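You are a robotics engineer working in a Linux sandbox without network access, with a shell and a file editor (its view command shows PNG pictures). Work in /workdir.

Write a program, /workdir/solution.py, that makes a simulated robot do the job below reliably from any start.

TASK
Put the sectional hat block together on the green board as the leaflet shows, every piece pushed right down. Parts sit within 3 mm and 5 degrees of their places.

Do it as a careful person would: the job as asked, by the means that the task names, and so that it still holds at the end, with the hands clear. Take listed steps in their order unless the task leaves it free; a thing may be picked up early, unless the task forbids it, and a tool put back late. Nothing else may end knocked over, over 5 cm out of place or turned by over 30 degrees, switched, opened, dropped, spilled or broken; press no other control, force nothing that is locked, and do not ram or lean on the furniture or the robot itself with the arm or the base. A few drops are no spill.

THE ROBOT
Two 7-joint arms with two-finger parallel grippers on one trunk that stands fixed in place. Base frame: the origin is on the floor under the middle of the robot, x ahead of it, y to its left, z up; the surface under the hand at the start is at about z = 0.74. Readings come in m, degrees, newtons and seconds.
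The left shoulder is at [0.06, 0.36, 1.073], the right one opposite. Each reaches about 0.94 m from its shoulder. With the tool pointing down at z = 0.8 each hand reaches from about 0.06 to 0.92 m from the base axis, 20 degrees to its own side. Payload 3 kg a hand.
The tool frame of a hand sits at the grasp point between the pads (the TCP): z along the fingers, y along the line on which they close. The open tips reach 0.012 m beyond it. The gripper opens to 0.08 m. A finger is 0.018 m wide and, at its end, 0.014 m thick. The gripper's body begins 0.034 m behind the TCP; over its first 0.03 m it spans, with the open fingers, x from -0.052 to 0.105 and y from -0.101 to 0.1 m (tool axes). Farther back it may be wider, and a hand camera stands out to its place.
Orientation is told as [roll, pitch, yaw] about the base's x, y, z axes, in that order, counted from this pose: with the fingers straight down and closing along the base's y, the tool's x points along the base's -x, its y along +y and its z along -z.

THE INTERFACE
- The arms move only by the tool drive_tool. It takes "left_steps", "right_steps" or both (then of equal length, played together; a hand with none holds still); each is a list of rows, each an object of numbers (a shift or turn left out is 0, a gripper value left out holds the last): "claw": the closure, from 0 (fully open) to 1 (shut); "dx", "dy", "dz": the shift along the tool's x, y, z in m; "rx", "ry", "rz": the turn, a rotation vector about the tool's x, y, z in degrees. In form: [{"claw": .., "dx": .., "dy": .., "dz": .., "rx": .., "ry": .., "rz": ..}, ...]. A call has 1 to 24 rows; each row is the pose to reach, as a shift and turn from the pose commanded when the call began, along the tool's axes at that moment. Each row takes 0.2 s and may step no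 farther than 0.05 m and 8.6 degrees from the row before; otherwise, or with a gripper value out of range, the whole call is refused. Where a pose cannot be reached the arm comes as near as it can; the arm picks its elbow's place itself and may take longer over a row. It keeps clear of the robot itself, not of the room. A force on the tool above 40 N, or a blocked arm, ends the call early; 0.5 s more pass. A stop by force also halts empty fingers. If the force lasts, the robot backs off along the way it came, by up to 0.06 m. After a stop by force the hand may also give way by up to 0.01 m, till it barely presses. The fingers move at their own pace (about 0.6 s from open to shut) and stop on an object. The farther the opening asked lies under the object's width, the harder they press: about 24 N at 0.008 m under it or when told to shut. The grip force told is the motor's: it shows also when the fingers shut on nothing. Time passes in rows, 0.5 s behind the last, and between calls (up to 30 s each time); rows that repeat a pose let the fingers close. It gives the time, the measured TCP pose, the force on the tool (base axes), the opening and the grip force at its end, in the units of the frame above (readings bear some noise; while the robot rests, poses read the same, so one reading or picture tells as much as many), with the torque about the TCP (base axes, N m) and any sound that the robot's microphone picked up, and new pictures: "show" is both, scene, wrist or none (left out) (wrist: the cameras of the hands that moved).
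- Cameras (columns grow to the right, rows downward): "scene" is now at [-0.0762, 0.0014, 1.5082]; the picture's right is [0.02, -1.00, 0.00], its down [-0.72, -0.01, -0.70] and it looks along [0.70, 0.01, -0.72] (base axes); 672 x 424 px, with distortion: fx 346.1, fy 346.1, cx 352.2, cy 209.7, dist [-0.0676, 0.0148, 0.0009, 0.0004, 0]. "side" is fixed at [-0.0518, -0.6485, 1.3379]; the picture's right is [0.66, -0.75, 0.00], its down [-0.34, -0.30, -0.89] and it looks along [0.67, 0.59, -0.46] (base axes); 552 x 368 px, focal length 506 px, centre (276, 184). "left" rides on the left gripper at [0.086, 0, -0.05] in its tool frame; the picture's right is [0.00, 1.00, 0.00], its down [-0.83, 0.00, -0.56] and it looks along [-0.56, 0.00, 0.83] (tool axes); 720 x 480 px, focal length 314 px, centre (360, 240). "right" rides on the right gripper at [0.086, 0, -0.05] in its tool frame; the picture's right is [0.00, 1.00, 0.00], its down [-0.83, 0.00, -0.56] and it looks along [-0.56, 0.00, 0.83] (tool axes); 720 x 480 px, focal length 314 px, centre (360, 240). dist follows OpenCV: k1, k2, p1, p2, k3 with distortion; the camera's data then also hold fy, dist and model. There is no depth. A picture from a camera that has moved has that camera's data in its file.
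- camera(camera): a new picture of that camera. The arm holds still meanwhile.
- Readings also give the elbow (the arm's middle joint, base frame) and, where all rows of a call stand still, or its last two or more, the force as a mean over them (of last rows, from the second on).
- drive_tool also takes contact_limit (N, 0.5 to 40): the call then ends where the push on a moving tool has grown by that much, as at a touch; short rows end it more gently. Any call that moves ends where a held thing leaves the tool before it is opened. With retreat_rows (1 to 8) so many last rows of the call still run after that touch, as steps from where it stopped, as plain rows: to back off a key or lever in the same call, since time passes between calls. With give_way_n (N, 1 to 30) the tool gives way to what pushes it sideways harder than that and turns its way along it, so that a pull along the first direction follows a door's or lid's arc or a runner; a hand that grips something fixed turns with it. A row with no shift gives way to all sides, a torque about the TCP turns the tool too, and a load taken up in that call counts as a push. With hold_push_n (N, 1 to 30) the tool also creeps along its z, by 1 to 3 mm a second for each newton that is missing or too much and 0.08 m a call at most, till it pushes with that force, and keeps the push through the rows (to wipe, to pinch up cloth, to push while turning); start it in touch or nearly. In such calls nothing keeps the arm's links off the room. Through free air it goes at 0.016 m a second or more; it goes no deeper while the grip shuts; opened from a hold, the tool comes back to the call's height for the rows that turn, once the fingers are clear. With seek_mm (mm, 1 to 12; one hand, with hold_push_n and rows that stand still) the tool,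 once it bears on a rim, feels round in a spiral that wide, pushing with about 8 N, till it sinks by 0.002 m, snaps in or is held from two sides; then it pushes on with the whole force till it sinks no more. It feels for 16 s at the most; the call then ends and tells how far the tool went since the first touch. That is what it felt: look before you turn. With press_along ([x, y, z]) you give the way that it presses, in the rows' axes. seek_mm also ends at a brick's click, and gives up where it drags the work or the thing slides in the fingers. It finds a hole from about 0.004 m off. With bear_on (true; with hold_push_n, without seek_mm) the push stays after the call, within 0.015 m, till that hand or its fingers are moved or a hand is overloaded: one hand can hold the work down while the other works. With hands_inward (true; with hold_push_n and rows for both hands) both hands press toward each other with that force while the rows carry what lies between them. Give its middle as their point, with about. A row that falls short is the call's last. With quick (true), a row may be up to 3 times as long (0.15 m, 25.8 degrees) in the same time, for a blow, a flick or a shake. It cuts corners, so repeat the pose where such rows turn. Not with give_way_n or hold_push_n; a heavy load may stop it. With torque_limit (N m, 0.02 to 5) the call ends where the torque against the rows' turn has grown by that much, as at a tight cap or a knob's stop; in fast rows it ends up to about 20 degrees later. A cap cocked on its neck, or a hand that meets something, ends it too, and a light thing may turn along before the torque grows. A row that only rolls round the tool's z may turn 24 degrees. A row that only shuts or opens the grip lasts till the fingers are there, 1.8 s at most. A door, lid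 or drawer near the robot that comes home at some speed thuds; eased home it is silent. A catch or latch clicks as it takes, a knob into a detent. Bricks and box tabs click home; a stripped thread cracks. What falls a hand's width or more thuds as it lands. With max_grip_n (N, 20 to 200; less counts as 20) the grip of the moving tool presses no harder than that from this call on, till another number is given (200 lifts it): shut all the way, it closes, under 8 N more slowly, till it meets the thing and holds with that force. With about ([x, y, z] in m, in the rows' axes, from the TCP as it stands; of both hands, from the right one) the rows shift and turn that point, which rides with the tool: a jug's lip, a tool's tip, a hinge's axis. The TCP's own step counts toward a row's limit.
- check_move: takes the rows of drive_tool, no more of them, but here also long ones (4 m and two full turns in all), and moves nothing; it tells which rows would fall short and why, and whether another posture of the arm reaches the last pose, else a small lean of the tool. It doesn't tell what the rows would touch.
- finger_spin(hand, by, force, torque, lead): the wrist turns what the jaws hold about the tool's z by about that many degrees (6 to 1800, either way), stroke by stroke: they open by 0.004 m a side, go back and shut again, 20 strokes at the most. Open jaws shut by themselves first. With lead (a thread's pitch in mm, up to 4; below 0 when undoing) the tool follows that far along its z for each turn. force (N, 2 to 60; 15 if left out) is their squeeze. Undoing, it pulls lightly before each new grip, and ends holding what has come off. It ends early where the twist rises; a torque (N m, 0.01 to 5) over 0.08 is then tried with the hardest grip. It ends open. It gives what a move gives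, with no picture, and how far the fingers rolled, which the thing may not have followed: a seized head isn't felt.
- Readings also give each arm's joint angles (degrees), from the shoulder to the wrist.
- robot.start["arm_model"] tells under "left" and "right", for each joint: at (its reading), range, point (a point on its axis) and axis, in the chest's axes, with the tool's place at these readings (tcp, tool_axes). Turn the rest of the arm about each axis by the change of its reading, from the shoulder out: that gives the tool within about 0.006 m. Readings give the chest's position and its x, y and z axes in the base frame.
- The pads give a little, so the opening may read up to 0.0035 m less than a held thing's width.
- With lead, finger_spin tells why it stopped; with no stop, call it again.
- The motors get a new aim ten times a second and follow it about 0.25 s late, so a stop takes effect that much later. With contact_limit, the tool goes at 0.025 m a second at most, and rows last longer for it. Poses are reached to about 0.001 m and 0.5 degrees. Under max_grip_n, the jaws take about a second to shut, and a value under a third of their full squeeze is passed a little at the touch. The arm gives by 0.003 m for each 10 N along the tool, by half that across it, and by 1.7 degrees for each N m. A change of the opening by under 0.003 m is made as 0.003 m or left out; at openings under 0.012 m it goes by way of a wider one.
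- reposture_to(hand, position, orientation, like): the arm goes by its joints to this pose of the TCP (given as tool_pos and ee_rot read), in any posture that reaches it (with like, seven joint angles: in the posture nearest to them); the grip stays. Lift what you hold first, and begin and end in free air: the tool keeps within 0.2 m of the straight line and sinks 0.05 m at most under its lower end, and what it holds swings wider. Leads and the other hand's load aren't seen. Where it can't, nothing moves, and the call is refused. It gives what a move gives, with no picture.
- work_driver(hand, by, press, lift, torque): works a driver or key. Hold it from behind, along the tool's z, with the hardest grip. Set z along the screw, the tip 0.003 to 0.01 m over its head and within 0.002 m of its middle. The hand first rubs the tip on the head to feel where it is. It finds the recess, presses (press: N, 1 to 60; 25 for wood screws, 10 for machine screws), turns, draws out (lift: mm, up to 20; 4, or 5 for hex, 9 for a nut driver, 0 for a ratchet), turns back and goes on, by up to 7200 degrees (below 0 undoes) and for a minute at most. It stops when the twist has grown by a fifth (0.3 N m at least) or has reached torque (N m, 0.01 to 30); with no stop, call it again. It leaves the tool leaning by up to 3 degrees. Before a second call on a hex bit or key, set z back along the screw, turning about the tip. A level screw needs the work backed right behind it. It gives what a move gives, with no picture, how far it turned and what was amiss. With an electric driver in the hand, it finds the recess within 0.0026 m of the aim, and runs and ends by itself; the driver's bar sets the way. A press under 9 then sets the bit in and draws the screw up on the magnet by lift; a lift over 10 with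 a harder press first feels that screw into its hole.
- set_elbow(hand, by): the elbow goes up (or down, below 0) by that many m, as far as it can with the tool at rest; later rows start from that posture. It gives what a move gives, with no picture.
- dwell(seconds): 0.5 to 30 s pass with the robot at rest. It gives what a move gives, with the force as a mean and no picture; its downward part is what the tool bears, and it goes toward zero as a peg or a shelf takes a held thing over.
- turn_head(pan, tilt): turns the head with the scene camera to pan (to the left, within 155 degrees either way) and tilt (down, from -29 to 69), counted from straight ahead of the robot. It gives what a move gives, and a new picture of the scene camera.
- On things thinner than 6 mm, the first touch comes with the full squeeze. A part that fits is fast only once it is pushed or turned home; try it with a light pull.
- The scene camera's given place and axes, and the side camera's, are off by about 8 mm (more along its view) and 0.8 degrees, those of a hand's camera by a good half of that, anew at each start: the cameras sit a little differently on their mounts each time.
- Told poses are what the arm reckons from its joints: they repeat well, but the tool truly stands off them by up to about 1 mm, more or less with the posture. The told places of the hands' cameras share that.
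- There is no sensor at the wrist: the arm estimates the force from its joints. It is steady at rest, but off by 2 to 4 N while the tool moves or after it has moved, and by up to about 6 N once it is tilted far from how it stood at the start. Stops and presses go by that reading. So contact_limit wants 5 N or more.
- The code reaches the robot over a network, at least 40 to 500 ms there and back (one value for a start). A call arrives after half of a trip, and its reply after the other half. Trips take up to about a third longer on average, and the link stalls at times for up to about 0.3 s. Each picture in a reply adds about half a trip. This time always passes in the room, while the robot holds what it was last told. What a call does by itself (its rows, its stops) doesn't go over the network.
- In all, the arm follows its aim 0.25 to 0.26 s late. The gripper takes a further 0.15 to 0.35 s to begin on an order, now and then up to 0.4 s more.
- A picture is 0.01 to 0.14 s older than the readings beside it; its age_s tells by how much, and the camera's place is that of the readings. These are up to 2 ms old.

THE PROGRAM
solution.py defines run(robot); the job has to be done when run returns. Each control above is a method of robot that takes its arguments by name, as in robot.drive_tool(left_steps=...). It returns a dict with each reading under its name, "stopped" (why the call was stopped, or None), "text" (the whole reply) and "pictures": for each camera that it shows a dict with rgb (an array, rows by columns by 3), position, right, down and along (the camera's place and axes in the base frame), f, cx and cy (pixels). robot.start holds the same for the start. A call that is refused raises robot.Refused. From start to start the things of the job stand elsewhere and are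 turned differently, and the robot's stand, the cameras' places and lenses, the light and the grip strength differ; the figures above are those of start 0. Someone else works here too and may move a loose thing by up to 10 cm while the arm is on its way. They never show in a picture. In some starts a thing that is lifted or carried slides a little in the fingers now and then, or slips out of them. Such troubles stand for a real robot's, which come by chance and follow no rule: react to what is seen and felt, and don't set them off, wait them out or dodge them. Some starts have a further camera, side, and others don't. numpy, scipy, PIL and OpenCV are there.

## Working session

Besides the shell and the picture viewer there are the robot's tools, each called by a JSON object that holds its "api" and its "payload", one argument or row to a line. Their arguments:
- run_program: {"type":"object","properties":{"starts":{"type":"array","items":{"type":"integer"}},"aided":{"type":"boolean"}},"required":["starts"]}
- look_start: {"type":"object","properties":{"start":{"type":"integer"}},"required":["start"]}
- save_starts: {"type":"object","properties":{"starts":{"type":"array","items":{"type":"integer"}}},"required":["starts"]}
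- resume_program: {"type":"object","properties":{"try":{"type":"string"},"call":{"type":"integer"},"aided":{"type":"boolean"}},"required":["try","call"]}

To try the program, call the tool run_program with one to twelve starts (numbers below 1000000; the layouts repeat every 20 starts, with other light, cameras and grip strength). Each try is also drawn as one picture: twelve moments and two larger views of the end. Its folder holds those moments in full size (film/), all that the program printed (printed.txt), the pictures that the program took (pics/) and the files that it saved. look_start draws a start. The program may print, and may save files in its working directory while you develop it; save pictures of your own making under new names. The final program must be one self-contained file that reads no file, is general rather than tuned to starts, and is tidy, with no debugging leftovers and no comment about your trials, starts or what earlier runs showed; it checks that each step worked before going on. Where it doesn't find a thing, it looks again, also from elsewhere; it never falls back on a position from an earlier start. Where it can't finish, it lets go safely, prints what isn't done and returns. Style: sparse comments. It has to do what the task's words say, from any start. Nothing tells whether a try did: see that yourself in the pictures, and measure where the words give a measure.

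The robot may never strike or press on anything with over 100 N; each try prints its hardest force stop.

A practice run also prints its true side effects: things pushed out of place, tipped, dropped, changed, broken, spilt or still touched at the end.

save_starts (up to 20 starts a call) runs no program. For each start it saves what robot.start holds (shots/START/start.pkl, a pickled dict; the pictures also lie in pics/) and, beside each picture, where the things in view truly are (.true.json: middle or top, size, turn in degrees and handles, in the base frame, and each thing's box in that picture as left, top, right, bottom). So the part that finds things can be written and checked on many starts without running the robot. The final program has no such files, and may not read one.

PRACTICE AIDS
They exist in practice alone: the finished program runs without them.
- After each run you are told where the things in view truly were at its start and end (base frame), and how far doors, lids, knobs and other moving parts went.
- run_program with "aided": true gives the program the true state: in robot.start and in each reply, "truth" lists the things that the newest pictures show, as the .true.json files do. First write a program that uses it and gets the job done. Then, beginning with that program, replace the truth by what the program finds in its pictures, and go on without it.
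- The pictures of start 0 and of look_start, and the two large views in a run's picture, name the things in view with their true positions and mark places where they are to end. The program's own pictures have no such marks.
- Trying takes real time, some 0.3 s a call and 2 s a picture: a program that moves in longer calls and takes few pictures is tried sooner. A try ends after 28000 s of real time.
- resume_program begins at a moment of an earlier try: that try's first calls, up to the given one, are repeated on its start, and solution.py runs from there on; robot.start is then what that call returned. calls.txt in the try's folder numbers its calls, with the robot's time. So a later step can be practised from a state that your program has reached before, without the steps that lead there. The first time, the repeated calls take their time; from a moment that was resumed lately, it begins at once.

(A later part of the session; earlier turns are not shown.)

View /workdir/runs/072_start249/film.png

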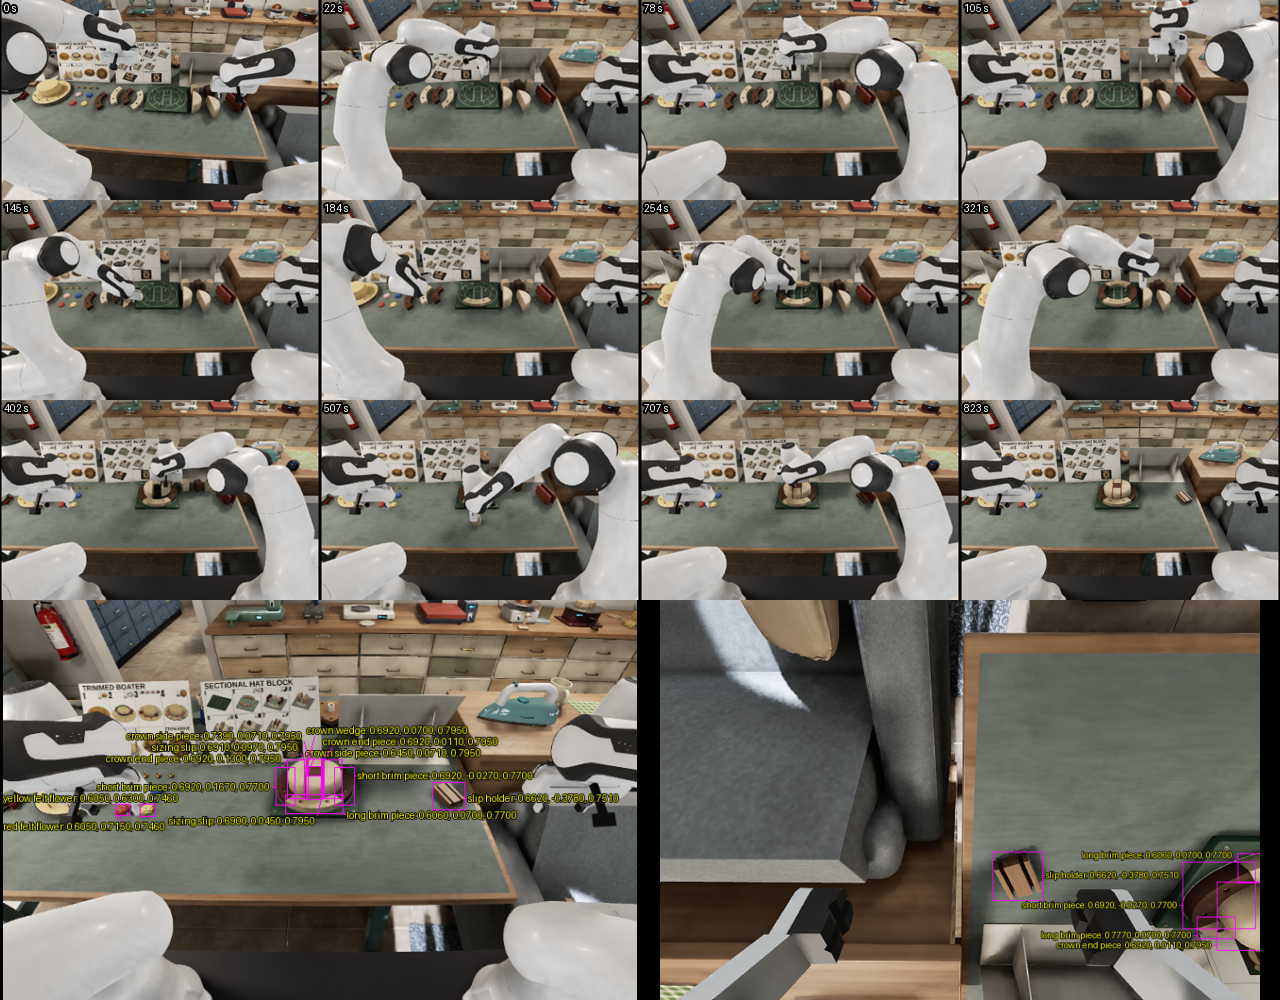

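```bash
cd /workdir && grep -n -A32 "^def slip_way" src/g_plan.py; grep -n -A22 "^def release_height" src/g_plan.py; grep -n -B1 -A14 "^def fits_seat" src/*.py; cat src/b_shapes.py | head -170
```

```text
69:def slip_way(goal, rock, early=0.012, deeper=0.0):
70-    """Poses in which a slip enters its gap edge first, rights itself against the inner pieces, and then
71-    dips into the brim with one end (rock: 1 or -1) before the other. The table is in mm and degrees."""
72-    # The columns are out, along, up, lean and rock.
73-    table = np.array([(3.7, 0, 81, 32, 0), (3.7, 0, 73.2, 32, 0), (-0.5, 0, 71.8, 32, 0), (-2, 0, 71, 17, 0),
74-                      (-1.8, 0, 68.5, 7, 0), (-1, 0, 64, 0, 0), (0, 0, 46, 0, 0), (0, -4, 30, 0, 7), (0, -4, 16, 0, 7),
75-                      (0, 5, 16, 0, 7), (0, 3, 15, 0, 0), (0, -0.5, 1000 * early, 0, 0)])
76-    table[1:4, 2] -= deeper
77-    steps = [np.interp(np.linspace(0, 11, 34), range(12), column) for column in table.T]
78-    corner = shift(-0.003, 0.071 * rock)
79-    return [goal @ shift(out / 1000, rock * along / 1000, up / 1000)
80-            @ corner @ turn(-rock * dip, -lean) @ inverse(corner) for out, along, up, lean, dip in zip(*steps)]
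81-
82-
83-def way_out(tools):
84-    """The steepest direction in which the open fingers slide off a piece."""
85-    closing = tools[..., :3, 1]
86-    return unit(UP - closing * closing[..., 2:])
87-
88-
89-def finger_room(skew):
90-    return 0.012 + 0.0007 * np.linalg.norm(SKEW_ANGLES[skew])
91-
92-
93-def pose_costs(arm, tools, limit=64, caution=1):
94-    tilt = tilt_of(tools @ TOOL_DOWN)
95-    return np.where(tilt < limit, (tilt / 25) ** 2 + caution * arm.strain(tools), np.inf)
96-
97-
98-def pick_costs(arm, relief, shape, pose, skew=0):
99-    """What each grasp costs on a piece at the pose; the relief is without that piece."""
100-    pose = moved(pose, max(TABLE_Z - apply(pose, shape.corners)[:, 2].min(), 0) * UP)
101-    tools = pose @ shape.grasps @ SKEWS[skew]
118:def release_height(relief, tools, width):
119-    """How far above its place a piece has to be let go, for the hand to stay clear."""
120-    return np.maximum(0.001 - relief.clearance(tools, hand_points(width + 0.008)), 0)
121-
122-
123-def seat_costs(arm, relief, shape, goal):
124-    tools = goal @ shape.grasps
125-    cost = shape.costs / 2 + pose_costs(arm, tools)
126-    if shape is SLIP:
127-        ways = [np.array(slip_way(goal, rock))[::3, None] for rock in (-1, 1)]
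128-        cost += np.min([arm.strain(way @ shape.grasps).max(0) for way in ways], 0)
129-    usable = np.isfinite(cost)
130-    early = release_height(relief, tools[usable], shape.widths[usable])
131-    cost[usable] += np.where(early > shape.drop, np.inf, early / 0.005)
132-    return cost
133-
134-
135-def free_spots(board, relief, shape):
136-    """Poses on the bare table in front of the board in which the piece has room around it."""
137-    reach = np.linalg.norm(shape.corners[:, :2], axis=1).max() + 0.02
138-    disc = plane_grid((-reach, -reach), (reach + 0.001, reach + 0.001), 0.001, 0.008).reshape(-1, 3)
139-    disc = disc[np.linalg.norm(disc[:, :2], axis=1) <= reach]
140-    grid = apply(board, box_corners(np.arange(-0.28, 0, 0.02), np.arange(-0.4, 0.41, 0.04), [0]))
src/b_shapes.py-202-
src/b_shapes.py:203:def fits_seat(shape, seat, pose, above=0.003):
src/b_shapes.py-204-    """Whether a piece is in its seat, or up to so far above it. The wedge has play until the slips are in."""
src/b_shapes.py-205-    error = untwist(inverse(seat) @ pose)
src/b_shapes.py-206-    angle = wrap(yaw_of(inverse(seat) @ pose), 180 if shape in (WEDGE, SLIP) else 360)
src/b_shapes.py-207-    play = 0.008 if shape is WEDGE else 0.0035
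src/b_shapes.py-208-    return np.hypot(*error[:2]) < play and abs(error[2]) < above and abs(angle) < 5 and tilt_of(pose) < 5
src/b_shapes.py-209-
src/b_shapes.py-210-
src/b_shapes.py-211-def other_face(shape, pose):
src/b_shapes.py-212-    return pose @ shift(z=shape.height) @ turn(x=180)
src/b_shapes.py-213-
src/b_shapes.py-214-
src/b_shapes.py-215-def laid_flat(shape, pose):
src/b_shapes.py-216-    """The pose in which the piece's most downward face lies on the table."""
src/b_shapes.py-217-    normals = np.vstack(shape.solids)[:, :3] @ pose[:3, :3].T

class Shape:
    """A kind of piece, as a stack of outlines. Its x points outward from the board's middle, and its origin lies
    under the middle of its bounding box. It may be let go up to drop above its seat; entry tells how far out
    it comes down, and the height at which it moves over the seat."""

    def __init__(self, name, rings, wood, seats, pinches, drop, entry=(0.0, 0.02), holes=(), parts=None):
        rings = np.array(rings, float)
        self.name, self.wood, self.seats, self.drop, self.entry = name, wood, seats, drop, entry
        self.radius = (rings[..., 0].max() + rings[..., 0].min()) / 2
        self.rings = rings - [self.radius, 0, 0]
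        self.corners = self.rings.reshape(-1, 3)
        self.height = self.corners[:, 2].max()
        parts = [self.rings[:, part].reshape(-1, 3) for part in parts or [slice(None)]]
        self.solids = [hull_planes(part) for part in parts]
        self.volume = sum(ConvexHull(part).volume for part in parts)
        self.holes = [(x - self.radius, y) for x, y in holes]
        self.points, self.tangents, self.faces = self.sample_edges()
        middle = self.points[np.abs(self.points[:, 1]) < 0.025]
        self.core = (middle.min(0) + middle.max(0)) / 2
        extents = zip(self.corners.min(0), self.corners.max(0))
        grid = box_corners(*(np.linspace(a, b, int((b - a) / 0.011) + 2) for a, b in extents))
        self.skin = np.vstack([self.points[::2], grid[self.contains(grid, 1e-4)]])
        self.grasps, self.widths, self.costs = map(np.concatenate, zip(*map(self.list_grasps, pinches)))

    def turned(self, pose, rotation):
        """The pose after a turn about the piece's core."""
        return pose @ shift(*self.core) @ rotation @ shift(*-self.core)

    def contains(self, points, margin):
        return np.any([(points @ planes[:, :3].T + planes[:, 3] < margin).all(-1) for planes in self.solids], 0)

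    def list_grasps(self, pinch):
        """Tool poses from all around a pinch, with the widths gripped and a cost for a small or off-centre hold."""
        tools = shift(-self.radius) @ pinch @ AROUND
        closing = tools[:, :3, 1]
        enter, leave = np.swapaxes([chords(planes - [0, 0, 0, 1e-5], apply(tools, PAD), closing[:, None])
                                    for planes in self.solids], 0, 1)
        near, far = np.where(enter < leave, enter, 1).min(0), np.where(enter < leave, leave, -1).max(0)
        first, last = near.min(1, keepdims=True), far.max(1, keepdims=True)
        share = ((near < first + 0.003) & (far > last - 0.003) & (near < far)).mean(1)
        tools[:, :3, 3] += closing * (first + last) / 2
        lever = np.linalg.norm(np.cross((tools[:, :3, 3] - self.core) * [1, 1, 0.3], closing), axis=1)
        good = (share > 0.17) & (hand_gap(apply(inverse(tools), self.skin)) > 0.001)
        cost = 2 * (1 / share[good] - 1) ** 1.5 + (lever[good] * self.volume / 4e-6 / share[good]) ** 2
        return tools[good], (last - first)[good, 0], cost

    def sample_edges(self, spacing=0.003):
        """Points along all edges, with the edge's direction and the normals of its two faces."""
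        ring, ahead = self.rings, np.roll(self.rings, -1, 1)
        walls = unit(np.cross(ahead[1:] - ring[:-1], ring[1:] - ahead[:-1]))
        cap = np.tile([0.0, 0.0, 1.0], (1, ring.shape[1], 1))
        faces = np.concatenate([-cap, walls, cap])
        groups = [(ring, ahead, faces[:-1], faces[1:]), (ring[:-1], ring[1:], walls, np.roll(walls, 1, 1))]
        samples = []
        for group in groups:
            for a, b, first, second in zip(*(g.reshape(-1, 3) for g in group)):
                count = max(1, int(np.linalg.norm(b - a) / spacing))
                samples += [(a + (b - a) * (i + 0.5) / count, unit(b - a), first, second) for i in range(count)]
        for (x, y), t in product(self.holes, np.linspace(0, 2 * np.pi, 12, endpoint=False)):
            out = np.array([np.cos(t), np.sin(t), 0])
            samples.append(([x, y, self.height] + HOLE_RADIUS * out, np.cross(out, [0, 0, 1]), [0, 0, 1], -out))
        samples = np.array(samples, float)
        return samples[:, 0], samples[:, 1], samples[:, 2:]

    def visible(self, eye):
        """Indices of the edge points that an eye (in the piece's frame) sees, and which are on the outline."""
        facing = dots((eye - self.points)[:, None], self.faces) > 0
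        outline = facing[:, 0] != facing[:, 1]
        index = np.nonzero(outline | (facing.all(1) & (dots(self.faces[:, 0], self.faces[:, 1]) < 0.55)))[0]
        if len(self.solids) > 1:
            outside = self.points[index] + 0.002 * self.faces[index].sum(1)
            index = index[~hidden(eye, outside, [(planes, np.eye(4)) for planes in self.solids])]
        return index, outline[index]


def brim_rings(inner, outer, half_angle, bevel=0.0):
    def wall(axes, inset, side):
        end = half_angle - inset / np.mean(axes)
        points = arc(*np.subtract(axes, side * inset), end - bevel / np.mean(axes), 13)
        first, last = arc(*np.subtract(axes, side * (inset + bevel)), end, 2)
        return ([first, *points, last] if bevel else points)[::side]

    levels = [(0, bevel), (bevel, 0), (BRIM_HEIGHT - bevel, 0), (BRIM_HEIGHT, bevel)][::1 if bevel else 3]
    return [[(x, y, z) for x, y in wall(outer, inset, 1) + wall(inner, inset, -1)] for z, inset in levels]


def brim_parts(count):
    """Splits a curved outline with count points on each wall into four nearly convex parts."""
    cuts = np.linspace(0, count - 1, 5).round().astype(int)
    return [np.r_[a:b + 1, 2 * count - 1 - b:2 * count - a] for a, b in zip(cuts, cuts[1:])]


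def crown_rings(axes, outline, shoulder=0.014):
    """Outlines of a cut from the crown, whose top edge is rounded; outline(a, b, z) gives one."""
    levels = [(0, 0)] + [(CROWN_HEIGHT - shoulder * (1 - np.sin(t)), shoulder * (1 - np.cos(t)))
                         for t in np.linspace(0, np.pi / 2, 5)]
    return [[(x, y, z) for x, y in outline(axes[0] - inset, axes[1] - inset, z)] for z, inset in levels]


def arc(a, b, half_angle, count):
    return [(a * np.cos(t), b * np.sin(t)) for t in np.linspace(-half_angle, half_angle, count)]


def end_outline(a, b, _):
    return arc(a, b, np.arccos(0.03 / a), 17)


def side_outline(a, b, z):
    inner = 0.0185 + 0.006 * z / CROWN_HEIGHT
    return [(inner, -0.0229)] + arc(a, b, np.arcsin(0.0229 / b), 5) + [(inner, 0.0229)]


def slip_outline(a, b, _):
    return [(x, side * b * np.sqrt(1 - (x / a) ** 2))
            for x, side in ((0.0235, -1), (0.0295, -1), (0.0295, 1), (0.0235, 1))]


def slip_rings():
    foot, *rest = crown_rings(CROWN_AXES[::-1], slip_outline)
    return [[(x + 0.6 * (0.0265 - x), y, 0) for x, y, _ in foot], [(x, y, 0.0075) for x, y, _ in foot], *rest]


def wedge_rings():
    return [[(x, -y, z), (x, y, z), (-x, y, z), (-x, -y, z)]
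            for x, y, z in ((0.0182, 0.02, 0), (0.0186, 0.0228, 0.005), (0.024, 0.0228, CROWN_HEIGHT - 0.0003))]


def pinches(axis, xs, ys, zs):
    """Tool poses that close along one of the piece's axes, on a grid given in mm."""
    closing = {"x": stance(90), "y": stance(), "z": stance(roll=90)}[axis]
    return [shift(*point / 1000) @ closing for point in box_corners(xs, ys, zs)]


def brim_pinches(a, b):
    spots = [flat_pose(a * np.cos(t), b * np.sin(t), 0, np.degrees(np.arctan2(a * np.sin(t), b * np.cos(t))))
             for t in np.linspace(-0.5, 0.5, 11)]
    return ([spot @ pinch for spot in spots for pinch in pinches("x", [0], [0], range(16, 29, 3))]
            + [spot @ pinch for spot in spots[1::2]
               for pinch in pinches("z", [-9, 0, 9], [0], [12]) + pinches("x", [0], [0], [2, 8])])


AROUND = np.array([turn(z=flip) @ turn(y=angle) for flip in (0, 180) for angle in range(0, 360, 6)])
END_PINCHES = (pinches("x", [59], [0], [12, 16, 20, 52, 57, 62])
               + pinches("z", [40, 48, 56, 64], range(-40, 41, 10), [37.5]))
SIDE_PINCHES = (pinches("x", [48], [-8, 0, 8], [18, 37, 52, 57, 62]) + pinches("y", [39, 47, 55], [0], [18, 37, 52, 60])
                + pinches("z", [32, 42, 52], [-12, 0, 12], [37.5]))
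WEDGE_PINCHES = (pinches("y", [-8, 0, 8], [0], [18, 37, 57, 74, 77]) + pinches("x", [0], [-8, 0, 8], [18, 37, 57])
                 + pinches("z", [-10, 0, 10], [-12, 0, 12], [37.5]))
SLIP_PINCHES = (pinches("x", [26.5], [-55, -30, -15, 0, 15, 30, 55], [8, 37, 64, 76])
                + pinches("z", [14, 16.3, 36.7, 39], [-48, -40, -30, 0, 30, 40, 48], [37.5]))

HOLE_RADIUS = 0.006
LONG_BRIM = Shape("long brim piece", brim_rings((0.076, 0.09), BRIM_AXES, 0.774, 0.0012), "light", (0, 180),
                  brim_pinches(0.0965, 0.1105), drop=0.013,
                  holes=[(0.0886, -0.0417), (0.0886, 0.0417)], parts=brim_parts(15))
SHORT_BRIM = Shape("short brim piece", brim_rings((0.0903, 0.076), (0.131, 0.1167), 0.774), "dark", (-90, 90),
                   brim_pinches(0.1105, 0.0965), drop=0.013, entry=(0.004, 0.0218),
                   holes=[(0.1013, -0.0363), (0.1013, 0.0363)], parts=brim_parts(13))
END = Shape("crown end piece", crown_rings(CROWN_AXES[::-1], end_outline), "light", (90, -90), END_PINCHES,
            drop=0.006, entry=(-0.01, 0.0195))
SIDE = Shape("crown side piece", crown_rings(CROWN_AXES, side_outline), "light", (0, 180), SIDE_PINCHES,
             drop=0.0095, entry=(-0.003, 0.0195))
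WEDGE = Shape("crown wedge", wedge_rings(), "dark", (0,), WEDGE_PINCHES, drop=0.016)
SLIP = Shape("sizing slip", slip_rings(), "red", (90, -90), SLIP_PINCHES, drop=0.014)
BOARD_CORNERS = box_corners((-0.1225, 0.1225), (-0.135, 0.135), (-BOARD_HEIGHT, 0))
LEAFLET_ORDER = (LONG_BRIM, SHORT_BRIM, END, SIDE, WEDGE, SLIP)
PEGS = [(sx * x, sy * y, height) for sx, sy in product((-1, 1), repeat=2) for x, y, height in
        ((0.0885, 0.042, 0.02), (0.0365, 0.1015, 0.02), (0.028, 0.054, 0.015), (0.048, 0, 0.015))]
```

```bash
cd /workdir && for d in runs/071_* runs/051_*; do echo $d; awk '/== sizing slip seat/{t=1} /== crown|== long|== short/{t=0} t&&/== sizing|down early|inspect|seated truth/{print} /verify sizing/{print}' $d/log.txt | cut -c1-150; done | head -150
```

```text
runs/071_start12
[455] == sizing slip seat 90 right cost 3.6 G [0, 0, 76] ax 0 tool [16, 0, 0] skew 0  from (620.6 -356.5 744.9) yaw -73.7 tilt -0.0 -0.0
[490] == sizing slip seat -90 left cost 31.3 G [0, -55, 76] ax 0 tool [0, -29, 0] skew 7  from (690.5 -93.6 782.2) yaw 89.6 tilt 0.2 29.0
[522] == sizing slip seat -90 right cost 63.3 G [-10, 48, 37] ax 2 tool [179, 49, 0] skew 0 AIR (488.4 -39.3 829.6) yaw 80.0 tilt -9.4 45.3 from (688.
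[563]   down early 12.6 [-0.9, 1.4, 72.0, 0.2, 0.1, 0.2] F [2.0, 1.3, 3.0] open 5.3 t 1152
[571]   down early 12.9 [-0.8, 0.5, 70.2, 0.0, -0.0, 0.1] F [-0.3, -0.3, -0.2] open 5.3 t 1170
[585]   down early 16.4 [0.2, 0.2, 15.8, -0.0, -0.2, -0.0] F [-0.5, -0.1, 0.9] open 5.4 t 1202
[594]   inspect [-0.6, -0.1, 0.0, 0.0, -0.0, -0.4] 0.54
[597] == sizing slip seat 90 right cost 3.6 G [0, 0, 76] ax 0 tool [16, 0, 0] skew 0  from (630.7 -391.0 745.0) yaw -73.7 tilt -0.0 -0.0
[622]   down early 11.4 [0.1, -0.1, 11.4, 0.1, 0.2, 0.2] F [0.9, 1.8, -2.0] open 5.3 t 1274
[631]   inspect [-0.3, -0.2, 0.0, 0.0, -0.0, 0.4] 0.78
[640]   verify sizing slip 90 [-0.4, -0.6, -0.0, 0.0, -0.0, 0.1] 0.53
[640]   verify sizing slip -90 [0.9, -1.1, -0.2, 0.0, -0.0, -0.0] 0.64
runs/071_start15
[428] == sizing slip seat 90 right cost 4.2 G [0, 30, 76] ax 0 tool [23, 0, 0] skew 0  from (715.1 -401.0 745.1) yaw -66.6 tilt -0.0 0.0
[597] == sizing slip seat -90 right cost 51.2 G [-10, 30, 37] ax 2 tool [178, 0, 0] skew 0 AIR (522.2 -37.5 827.1) yaw 80.0 tilt -9.4 45.3 from (607.2
[654]   down early 15.0 [0.5, -0.5, 14.7, -0.0, 0.2, 0.0] F [-4.6, 0.6, 2.1] open 5.5 t 1559
[663]   inspect [-0.0, -1.8, 0.0, 0.0, 0.0, 0.1] 0.71
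[666] == sizing slip seat 90 right cost 7.7 G [0, 55, 76] ax 0 tool [23, -5, 11] skew 0  from (729.5 -433.9 745.0) yaw -66.6 tilt -0.0 -0.0
[692]   down early 13.1 [-0.9, -0.1, 13.8, -0.0, 0.1, -0.2] F [1.0, -0.4, -2.0] open 5.2 t 1638
[701]   inspect [-0.9, 0.9, -0.0, -0.0, -0.0, -0.0] 0.64
[709]   verify sizing slip 90 [0.1, 0.6, 0.2, 0.0, 0.0, 0.0] 0.46
[709]   verify sizing slip -90 [0.4, -2.0, 0.1, -0.0, 0.0, -0.3] 0.44
runs/071_start19
[374] == sizing slip seat -90 right cost 3.6 G [0, 0, 76] ax 0 tool [8, 0, 0] skew 0  from (620.2 -504.2 745.3) yaw -82.3 tilt -0.0 0.0
[405] == sizing slip seat 90 right cost 55.7 G [10, -30, 37] ax 2 tool [4, 47, 3] skew 0 AIR (479.3 -36.3 825.3) yaw -70.0 tilt 9.4 -45.3 from (693.0 
[457]   down early 13.7 [-0.4, 0.8, 13.7, 0.1, 0.3, -0.2] F [0.9, -3.5, 0.7] open 5.3 t 917
[466]   inspect [-0.5, 0.3, -0.0, 0.0, 0.0, -0.3] 0.82
[471] == sizing slip seat -90 right cost 3.6 G [0, 0, 76] ax 0 tool [8, 0, 0] skew 0  from (615.5 -468.7 745.3) yaw -82.3 tilt -0.0 -0.0
[493]   down early 10.8 [-0.8, -0.1, 10.3, -0.2, 0.2, 0.1] F [-0.8, 0.1, 0.7] open 5.3 t 985
[502]   inspect [-0.3, 1.1, 0.0, -0.0, 0.0, 0.4] 0.42
[509]   verify sizing slip -90 [0.4, 0.6, 0.1, -0.0, 0.0, -0.2] 0.39
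[509]   verify sizing slip 90 [-0.0, 1.0, 0.0, -0.0, 0.0, -0.0] 0.72
runs/071_start2
[481] == sizing slip seat -90 right cost 3.6 G [0, 0, 76] ax 0 tool [-21, 0, 0] skew 0  from (582.4 -569.3 745.0) yaw -110.6 tilt 0.0 -0.0
[512] == sizing slip seat 90 left cost 48.2 G [10, 0, 37] ax 2 tool [-6, 12, -18] skew 0 AIR (445.1 34.4 823.1) yaw 100.0 tilt -9.4 -45.3 from (506.2 
[563]   down early 15.2 [-0.3, -0.5, 14.7, -0.2, -0.2, 0.2] F [-0.6, -1.7, 1.2] open 5.4 t 1208
[573]   inspect [0.4, -0.8, 0.0, 0.0, 0.0, -0.5] 0.61
[575] == sizing slip seat -90 right cost 3.6 G [0, 0, 76] ax 0 tool [-21, 0, 0] skew 0  from (594.8 -535.6 745.1) yaw -110.6 tilt -0.0 0.0
[596]   down early 11.0 [0.0, 0.9, 11.3, -0.0, 0.0, -0.3] F [-0.1, 0.0, 1.1] open 5.1 t 1266
[605]   inspect [-0.7, -1.7, 0.0, 0.0, -0.0, -0.5] 0.55
[611]   verify sizing slip -90 [0.0, -1.4, -0.1, 0.0, 0.0, -0.3] 0.48
[611]   verify sizing slip 90 [0.9, -0.3, -0.0, 0.0, 0.0, 0.0] 0.6
runs/071_start35
[416] == sizing slip seat 90 right cost 4.4 G [0, 15, 76] ax 0 tool [24, -2, 5] skew 0  from (715.1 -402.4 745.0) yaw -66.5 tilt 0.0 -0.0
[480] == sizing slip seat 90 right cost 50.0 G [10, 0, 37] ax 2 tool [33, 0, 0] skew 0 AIR (505.4 -33.3 829.5) yaw -63.1 tilt 45.4 -52.4 from (681.7 -
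[524]   down early 13.5 [-0.1, -0.4, 13.5, -0.2, 0.2, -0.0] F [1.9, -1.5, -0.8] open 5.3 t 1178
[538]   inspect [0.6, -0.3, 0.0, 0.0, 0.0, -0.2] 0.65
[540] == sizing slip seat -90 right cost 7.6 G [0, -30, 76] ax 0 tool [23, 5, -11] skew 0  from (729.5 -435.3 745.0) yaw -66.5 tilt 0.0 -0.0
[563]   down early 13.8 [-0.4, 0.2, 13.5, 0.0, -0.0, 0.1] F [-0.9, -0.1, 0.7] open 5.2 t 1271
[572]   inspect [-0.8, 1.9, -0.0, -0.0, -0.0, -0.0] 0.68
[580]   verify sizing slip -90 [-0.4, 1.7, -0.0, -0.0, -0.0, 0.6] 0.44
[580]   verify sizing slip 90 [0.6, -0.6, -0.1, 0.0, -0.0, -0.1] 0.57
runs/071_start5
[508] == sizing slip seat -90 right cost 3.5 G [0, 0, 76] ax 0 tool [-14, 0, 0] skew 0  from (518.9 -543.8 745.0) yaw -103.7 tilt -0.0 -0.0
[555] == sizing slip seat 90 right cost 47.7 G [10, 0, 37] ax 2 tool [121, 10, 0] skew 0 AIR (395.1 -34.4 823.1) yaw -100.0 tilt 9.4 -45.3 from (464.5
[603]   down early 12.5 [-0.6, 0.4, 12.7, 0.1, 0.2, -0.1] F [0.5, -1.1, 0.4] open 5.2 t 1250
[612]   inspect [-0.4, -1.6, 0.0, 0.0, -0.0, -0.1] 0.48
[618] == sizing slip seat -90 right cost 6.1 G [0, 55, 76] ax 0 tool [-14, 0, 0] skew 0  from (527.2 -508.8 745.1) yaw -103.7 tilt -0.0 -0.0
[639]   down early 12.8 [0.6, -0.1, 13.1, -0.0, -0.1, -0.0] F [-0.9, 0.7, -2.7] open 5.2 t 1321
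[648]   inspect [0.0, -1.1, 0.0, 0.0, 0.0, -0.5] 0.66
[655]   verify sizing slip -90 [0.4, -1.3, 0.1, 0.0, 0.0, -0.3] 0.52
[655]   verify sizing slip 90 [0.1, -2.0, 0.1, 0.0, 0.0, -0.1] 0.6
runs/071_start6
[469] == sizing slip seat 90 right cost 3.6 G [0, 0, 76] ax 0 tool [-6, 0, 0] skew 0  from (562.3 -358.9 745.1) yaw -95.6 tilt 0.0 -0.0
[508] == sizing slip seat -90 left cost 21.7 G [0, 0, 76] ax 0 tool [-181, -27, 0] skew 5  from (641.8 -40.3 782.0) yaw 89.4 tilt 0.0 26.9
[544]   down early 10.9 [-0.3, 0.4, 11.0, -0.1, 0.0, 0.0] F [0.7, -2.9, 2.4] open 5.1 t 1128
[553]   inspect [0.0, -0.3, -0.0, 0.0, -0.0, -0.0] 0.58
[555] == sizing slip seat 90 right cost 3.6 G [0, 0, 76] ax 0 tool [-6, 0, 0] skew 0  from (565.4 -323.2 745.2) yaw -95.5 tilt 0.0 0.0
[582]   down early 11.4 [-0.3, 0.3, 12.0, 0.1, -0.1, 0.1] F [-2.8, -2.6, 3.8] open 5.1 t 1195
[591]   inspect [-0.6, -0.7, 0.0, 0.0, -0.0, -0.3] 0.5
[600]   verify sizing slip 90 [0.2, -0.6, -0.1, -0.0, 0.0, -0.2] 0.47
[600]   verify sizing slip -90 [1.0, -1.4, -0.0, 0.0, -0.0, -0.4] 0.53
runs/071_start9
[418] == sizing slip seat 90 right cost 3.7 G [0, 15, 76] ax 0 tool [24, 0, 0] skew 0  from (654.2 -361.7 744.8) yaw -65.7 tilt -0.0 -0.0
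[477] == sizing slip seat -90 left cost 48.6 G [10, 0, 37] ax 2 tool [-182, 0, 0] skew 0 AIR (495.1 34.4 823.1) yaw 100.0 tilt -9.4 -45.3 from (641.7 
[530]   down early 12.1 [-0.4, 0.9, 11.9, 0.1, 0.1, 0.3] F [2.9, -2.0, -1.2] open 4.8 t 1221
[539]   inspect [0.5, -1.7, 0.0, 0.0, 0.0, -0.2] 0.75
[543] == sizing slip seat 90 right cost 6.6 G [0, -30, 76] ax 0 tool [24, -5, 11] skew 0  from (669.0 -394.5 744.7) yaw -65.8 tilt -0.0 -0.0
[564]   down early 11.9 [-1.9, -0.6, 69.9, 0.1, 0.0, -0.0] F [2.3, 0.4, -3.3] open 5.1 t 1289
[578]   down early 12.9 [0.3, 0.6, 13.5, 0.3, 0.2, -0.0] F [1.9, -2.7, -1.6] open 5.1 t 1319
[588]   inspect [0.3, -0.9, -0.0, 0.0, -0.0, 0.2] 0.76
[597]   verify sizing slip 90 [1.1, -1.2, 0.0, 0.0, -0.0, 0.2] 0.55
[597]   verify sizing slip -90 [-0.2, -1.3, 0.2, 0.0, -0.0, -0.1] 0.56
runs/051_start150
[403] == sizing slip seat -90 right cost 3.6 G [0, 0, 76] ax 0 tool [22, 0, 0] skew 0  from (515.1 -558.4 744.9) yaw -68.2 tilt 0.0 0.0
[424]   down early 12.2 [-0.3, 0.9, 11.9, 0.0, 0.2, -0.0] F [-0.9, -1.7, 0.3] open 4.8 t 857
[433]   inspect [0.8, 0.9, 0.0, -0.0, -0.0, 0.1] 0.59
[435] == sizing slip seat 90 right cost 3.7 G [0, 0, 76] ax 0 tool [22, 0, 0] skew 0  from (502.0 -525.0 744.9) yaw -68.2 tilt -0.0 -0.0
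[456]   down early 12.1 [-0.1, 1.3, 12.3, 0.1, 0.1, -0.1] F [0.8, -0.1, -0.6] open 4.8 t 919
[465]   inspect [0.6, -1.5, 0.0, 0.0, -0.0, -0.0] 0.74
[472]   verify sizing slip 90 [0.3, -1.8, -0.0, 0.0, 0.0, -0.1] 0.68
[472]   verify sizing slip -90 [0.8, 0.7, -0.0, -0.0, 0.0, -0.1] 0.56
runs/051_start151
[441] == sizing slip seat 90 right cost 3.6 G [0, 0, 76] ax 0 tool [8, 0, 0] skew 0  from (621.4 -416.2 744.9) yaw -82.2 tilt -0.0 -0.0
[467]   down early 8.3 [0.6, 0.2, 8.9, -0.0, -0.1, -0.0] F [2.3, 0.4, 1.3] open 5.3 t 980
[476]   inspect [-0.7, -0.4, -0.0, -0.0, -0.0, -0.2] 0.47
[479] == sizing slip seat -90 right cost 3.7 G [0, -15, 76] ax 0 tool [8, 0, 0] skew 0  from (626.2 -451.7 745.0) yaw -82.2 tilt -0.0 0.0
[500]   down early 12.0 [-0.1, 0.5, 12.2, 0.1, 0.1, 0.1] F [-0.9, -0.5, 0.4] open 5.3 t 1049
[509]   inspect [-0.1, -1.5, 0.0, 0.0, 0.0, -0.1] 0.47
[515]   verify sizing slip 90 [0.3, 1.2, 0.2, -0.0, 0.0, -0.0] 0.54
[515]   verify sizing slip -90 [-0.0, -1.6, 0.1, 0.0, 0.0, -0.2] 0.46
runs/051_start152
[341] == sizing slip seat 90 right cost 3.6 G [0, 0, 76] ax 0 tool [17, 0, 0] skew 0  from (621.6 -355.9 745.1) yaw -73.2 tilt -0.0 0.0
[372] == sizing slip seat -90 right cost 45.5 G [10, 0, 37] ax 2 tool [120, 0, 0] skew 0 AIR (435.1 -39.7 823.1) yaw -95.0 tilt -9.4 -45.3 from (666.6
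[418]   down early 15.4 [-0.3, 0.5, 15.5, 0.1, 0.2, -0.0] F [0.2, 1.3, 0.1] open 5.0 t 870
[427]   inspect [-0.4, 0.1, 0.0, 0.0, -0.0, -0.2] 0.7
[430] == sizing slip seat 90 right cost 3.6 G [0, 0, 76] ax 0 tool [17, 0, 0] skew 0  from (632.3 -390.1 745.1) yaw -73.3 tilt -0.0 -0.0
[463] == sizing slip seat 90 right cost 47.6 G [10, 0, 37] ax 2 tool [33, 0, 0] skew 0 AIR (404.9 -39.7 823.1) yaw -85.0 tilt 9.4 -45.3 from (637.3 -2
[507]   down early 16.1 [0.1, 0.1, 16.1, 0.2, 0.1, 0.0] F [1.4, 1.0, 0.3] open 5.0 t 1074
[516]   inspect [-0.9, 1.0, 0.0, -0.0, -0.0, -0.7] 0.59
[524]   verify sizing slip -90 [0.3, 0.1, 0.2, -0.0, 0.0, -0.0] 0.42
[524]   verify sizing slip 90 [-0.5, 0.0, 0.1, -0.0, 0.0, -0.0] 0.41
runs/051_start153
[401] == sizing slip seat 90 right cost 3.6 G [0, 0, 76] ax 0 tool [-27, 0, 0] skew 0  from (644.1 -408.4 744.9) yaw -117.2 tilt 0.0 -0.0
[425]   down early 11.9 [-0.2, 0.2, 12.1, 0.1, 0.2, 0.1] F [0.2, 0.7, -1.2] open 5.0 t 777
[434]   inspect [0.3, 1.9, 0.0, -0.0, 0.0, 0.3] 0.71
[438] == sizing slip seat -90 right cost 4.9 G [0, -30, 76] ax 0 tool [-27, -3, -5] skew 0  from (660.6 -376.4 744.9) yaw -117.1 tilt -0.0 0.0
[460]   down early 12.4 [-0.2, -0.4, 12.3, -0.2, 0.3, -0.0] F [-0.2, 0.4, -0.6] open 5.0 t 848
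[469]   inspect [-0.9, -1.5, -0.0, 0.0, -0.0, 0.2] 0.55
[476]   verify sizing slip -90 [0.8, -1.1, 0.1, 0.0, 0.0, -0.1] 0.38
[476]   verify sizing slip 90 [0.3, 1.6, 0.2, -0.0, 0.0, 0.1] 0.52
runs/051_start154
[302] == sizing slip seat -90 right cost 3.6 G [0, 0, 76] ax 0 tool [-12, 0, 0] skew 0  from (428.0 -519.2 745.1) yaw -101.6 tilt -0.0 -0.0
[352] == sizing slip seat -90 left cost 3.6 G [0, 0, 76] ax 0 tool [-90, 0, 0] skew 0  from (372.4 -83.6 740.3) yaw 0.2 tilt -0.0 0.0
[373]   down early 11.5 [-0.7, 0.1, 11.7, -0.2, 0.2, -0.2] F [1.1, 0.8, -1.2] open 5.2 t 652
[382]   inspect [-1.8, -1.1, 0.0, 0.0, -0.0, 0.0] 0.82
[387] == sizing slip seat 90 right cost 3.6 G [0, 0, 76] ax 0 tool [-12, 0, 0] skew 0  from (435.5 -484.2 745.1) yaw -101.6 tilt -0.0 -0.0
[410]   down early 12.2 [0.4, 0.4, 12.2, -0.0, -0.3, 0.1] F [0.6, -0.4, -0.3] open 5.2 t 724
[419]   inspect [0.2, 1.3, 0.0, -0.0, 0.0, 0.3] 0.5
[426]   verify sizing slip 90 [0.2, 0.8, -0.0, -0.0, 0.0, -0.0] 0.56
[426]   verify sizing slip -90 [0.6, -0.6, 0.0, -0.0, -0.0, -0.1] 0.59
runs/051_start155
[357] == sizing slip seat 90 right cost 4.2 G [0, 30, 76] ax 0 tool [23, 0, 0] skew 0  from (714.1 -402.3 744.9) yaw -66.9 tilt -0.0 -0.0
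[381]   down early 12.6 [0.6, -0.8, 12.4, 0.1, -0.1, 0.1] F [-1.6, 1.4, 2.1] open 4.9 t 841
[391]   inspect [1.0, 1.4, -0.0, -0.0, 0.0, -0.1] 0.68
[396] == sizing slip seat -90 right cost 7.7 G [0, -55, 76] ax 0 tool [23, 5, -11] skew 0  from (728.5 -435.0 744.8) yaw -66.9 tilt -0.0 0.0
[419]   down early 12.9 [-0.2, 0.2, 13.2, -0.1, -0.0, 0.0] F [-1.9, -0.2, 0.7] open 4.9 t 926
[428]   inspect [0.2, -1.2, -0.0, 0.0, 0.0, -0.6] 0.43
[436]   verify sizing slip 90 [0.5, 0.7, 0.1, -0.0, -0.0, -0.0] 0.54
[436]   verify sizing slip -90 [-0.3, -1.3, 0.1, -0.0, -0.0, -1.1] 0.38
runs/051_start156
[369] == sizing slip seat -90 right cost 3.6 G [0, 0, 76] ax 0 tool [2, 0, 0] skew 0  from (463.3 -477.8 745.0) yaw -87.6 tilt 0.0 -0.0
[390]   down early 12.1 [0.6, 0.7, 12.4, 0.2, -0.3, -0.1] F [1.7, 0.9, -0.8] open 5.0 t 761
[399]   inspect [0.3, -1.5, 0.0, 0.0, 0.0, 0.4] 0.68
[401] == sizing slip seat 90 right cost 3.6 G [0, 0, 76] ax 0 tool [2, 0, 0] skew 0  from (462.1 -441.9 745.0) yaw -87.7 tilt 0.0 0.0
[427]   down early 12.4 [-0.0, 0.5, 12.6, 0.0, -0.1, -0.2] F [2.4, 0.2, 0.3] open 5.0 t 832
[436]   inspect [-0.7, -0.3, -0.0, -0.0, 0.0, 0.8] 0.52
[443]   verify sizing slip 90 [0.5, -0.4, -0.0, 0.0, 0.0, 0.1] 0.53
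[443]   verify sizing slip -90 [0.3, -1.7, -0.0, 0.0, 0.0, 0.0] 0.63
```

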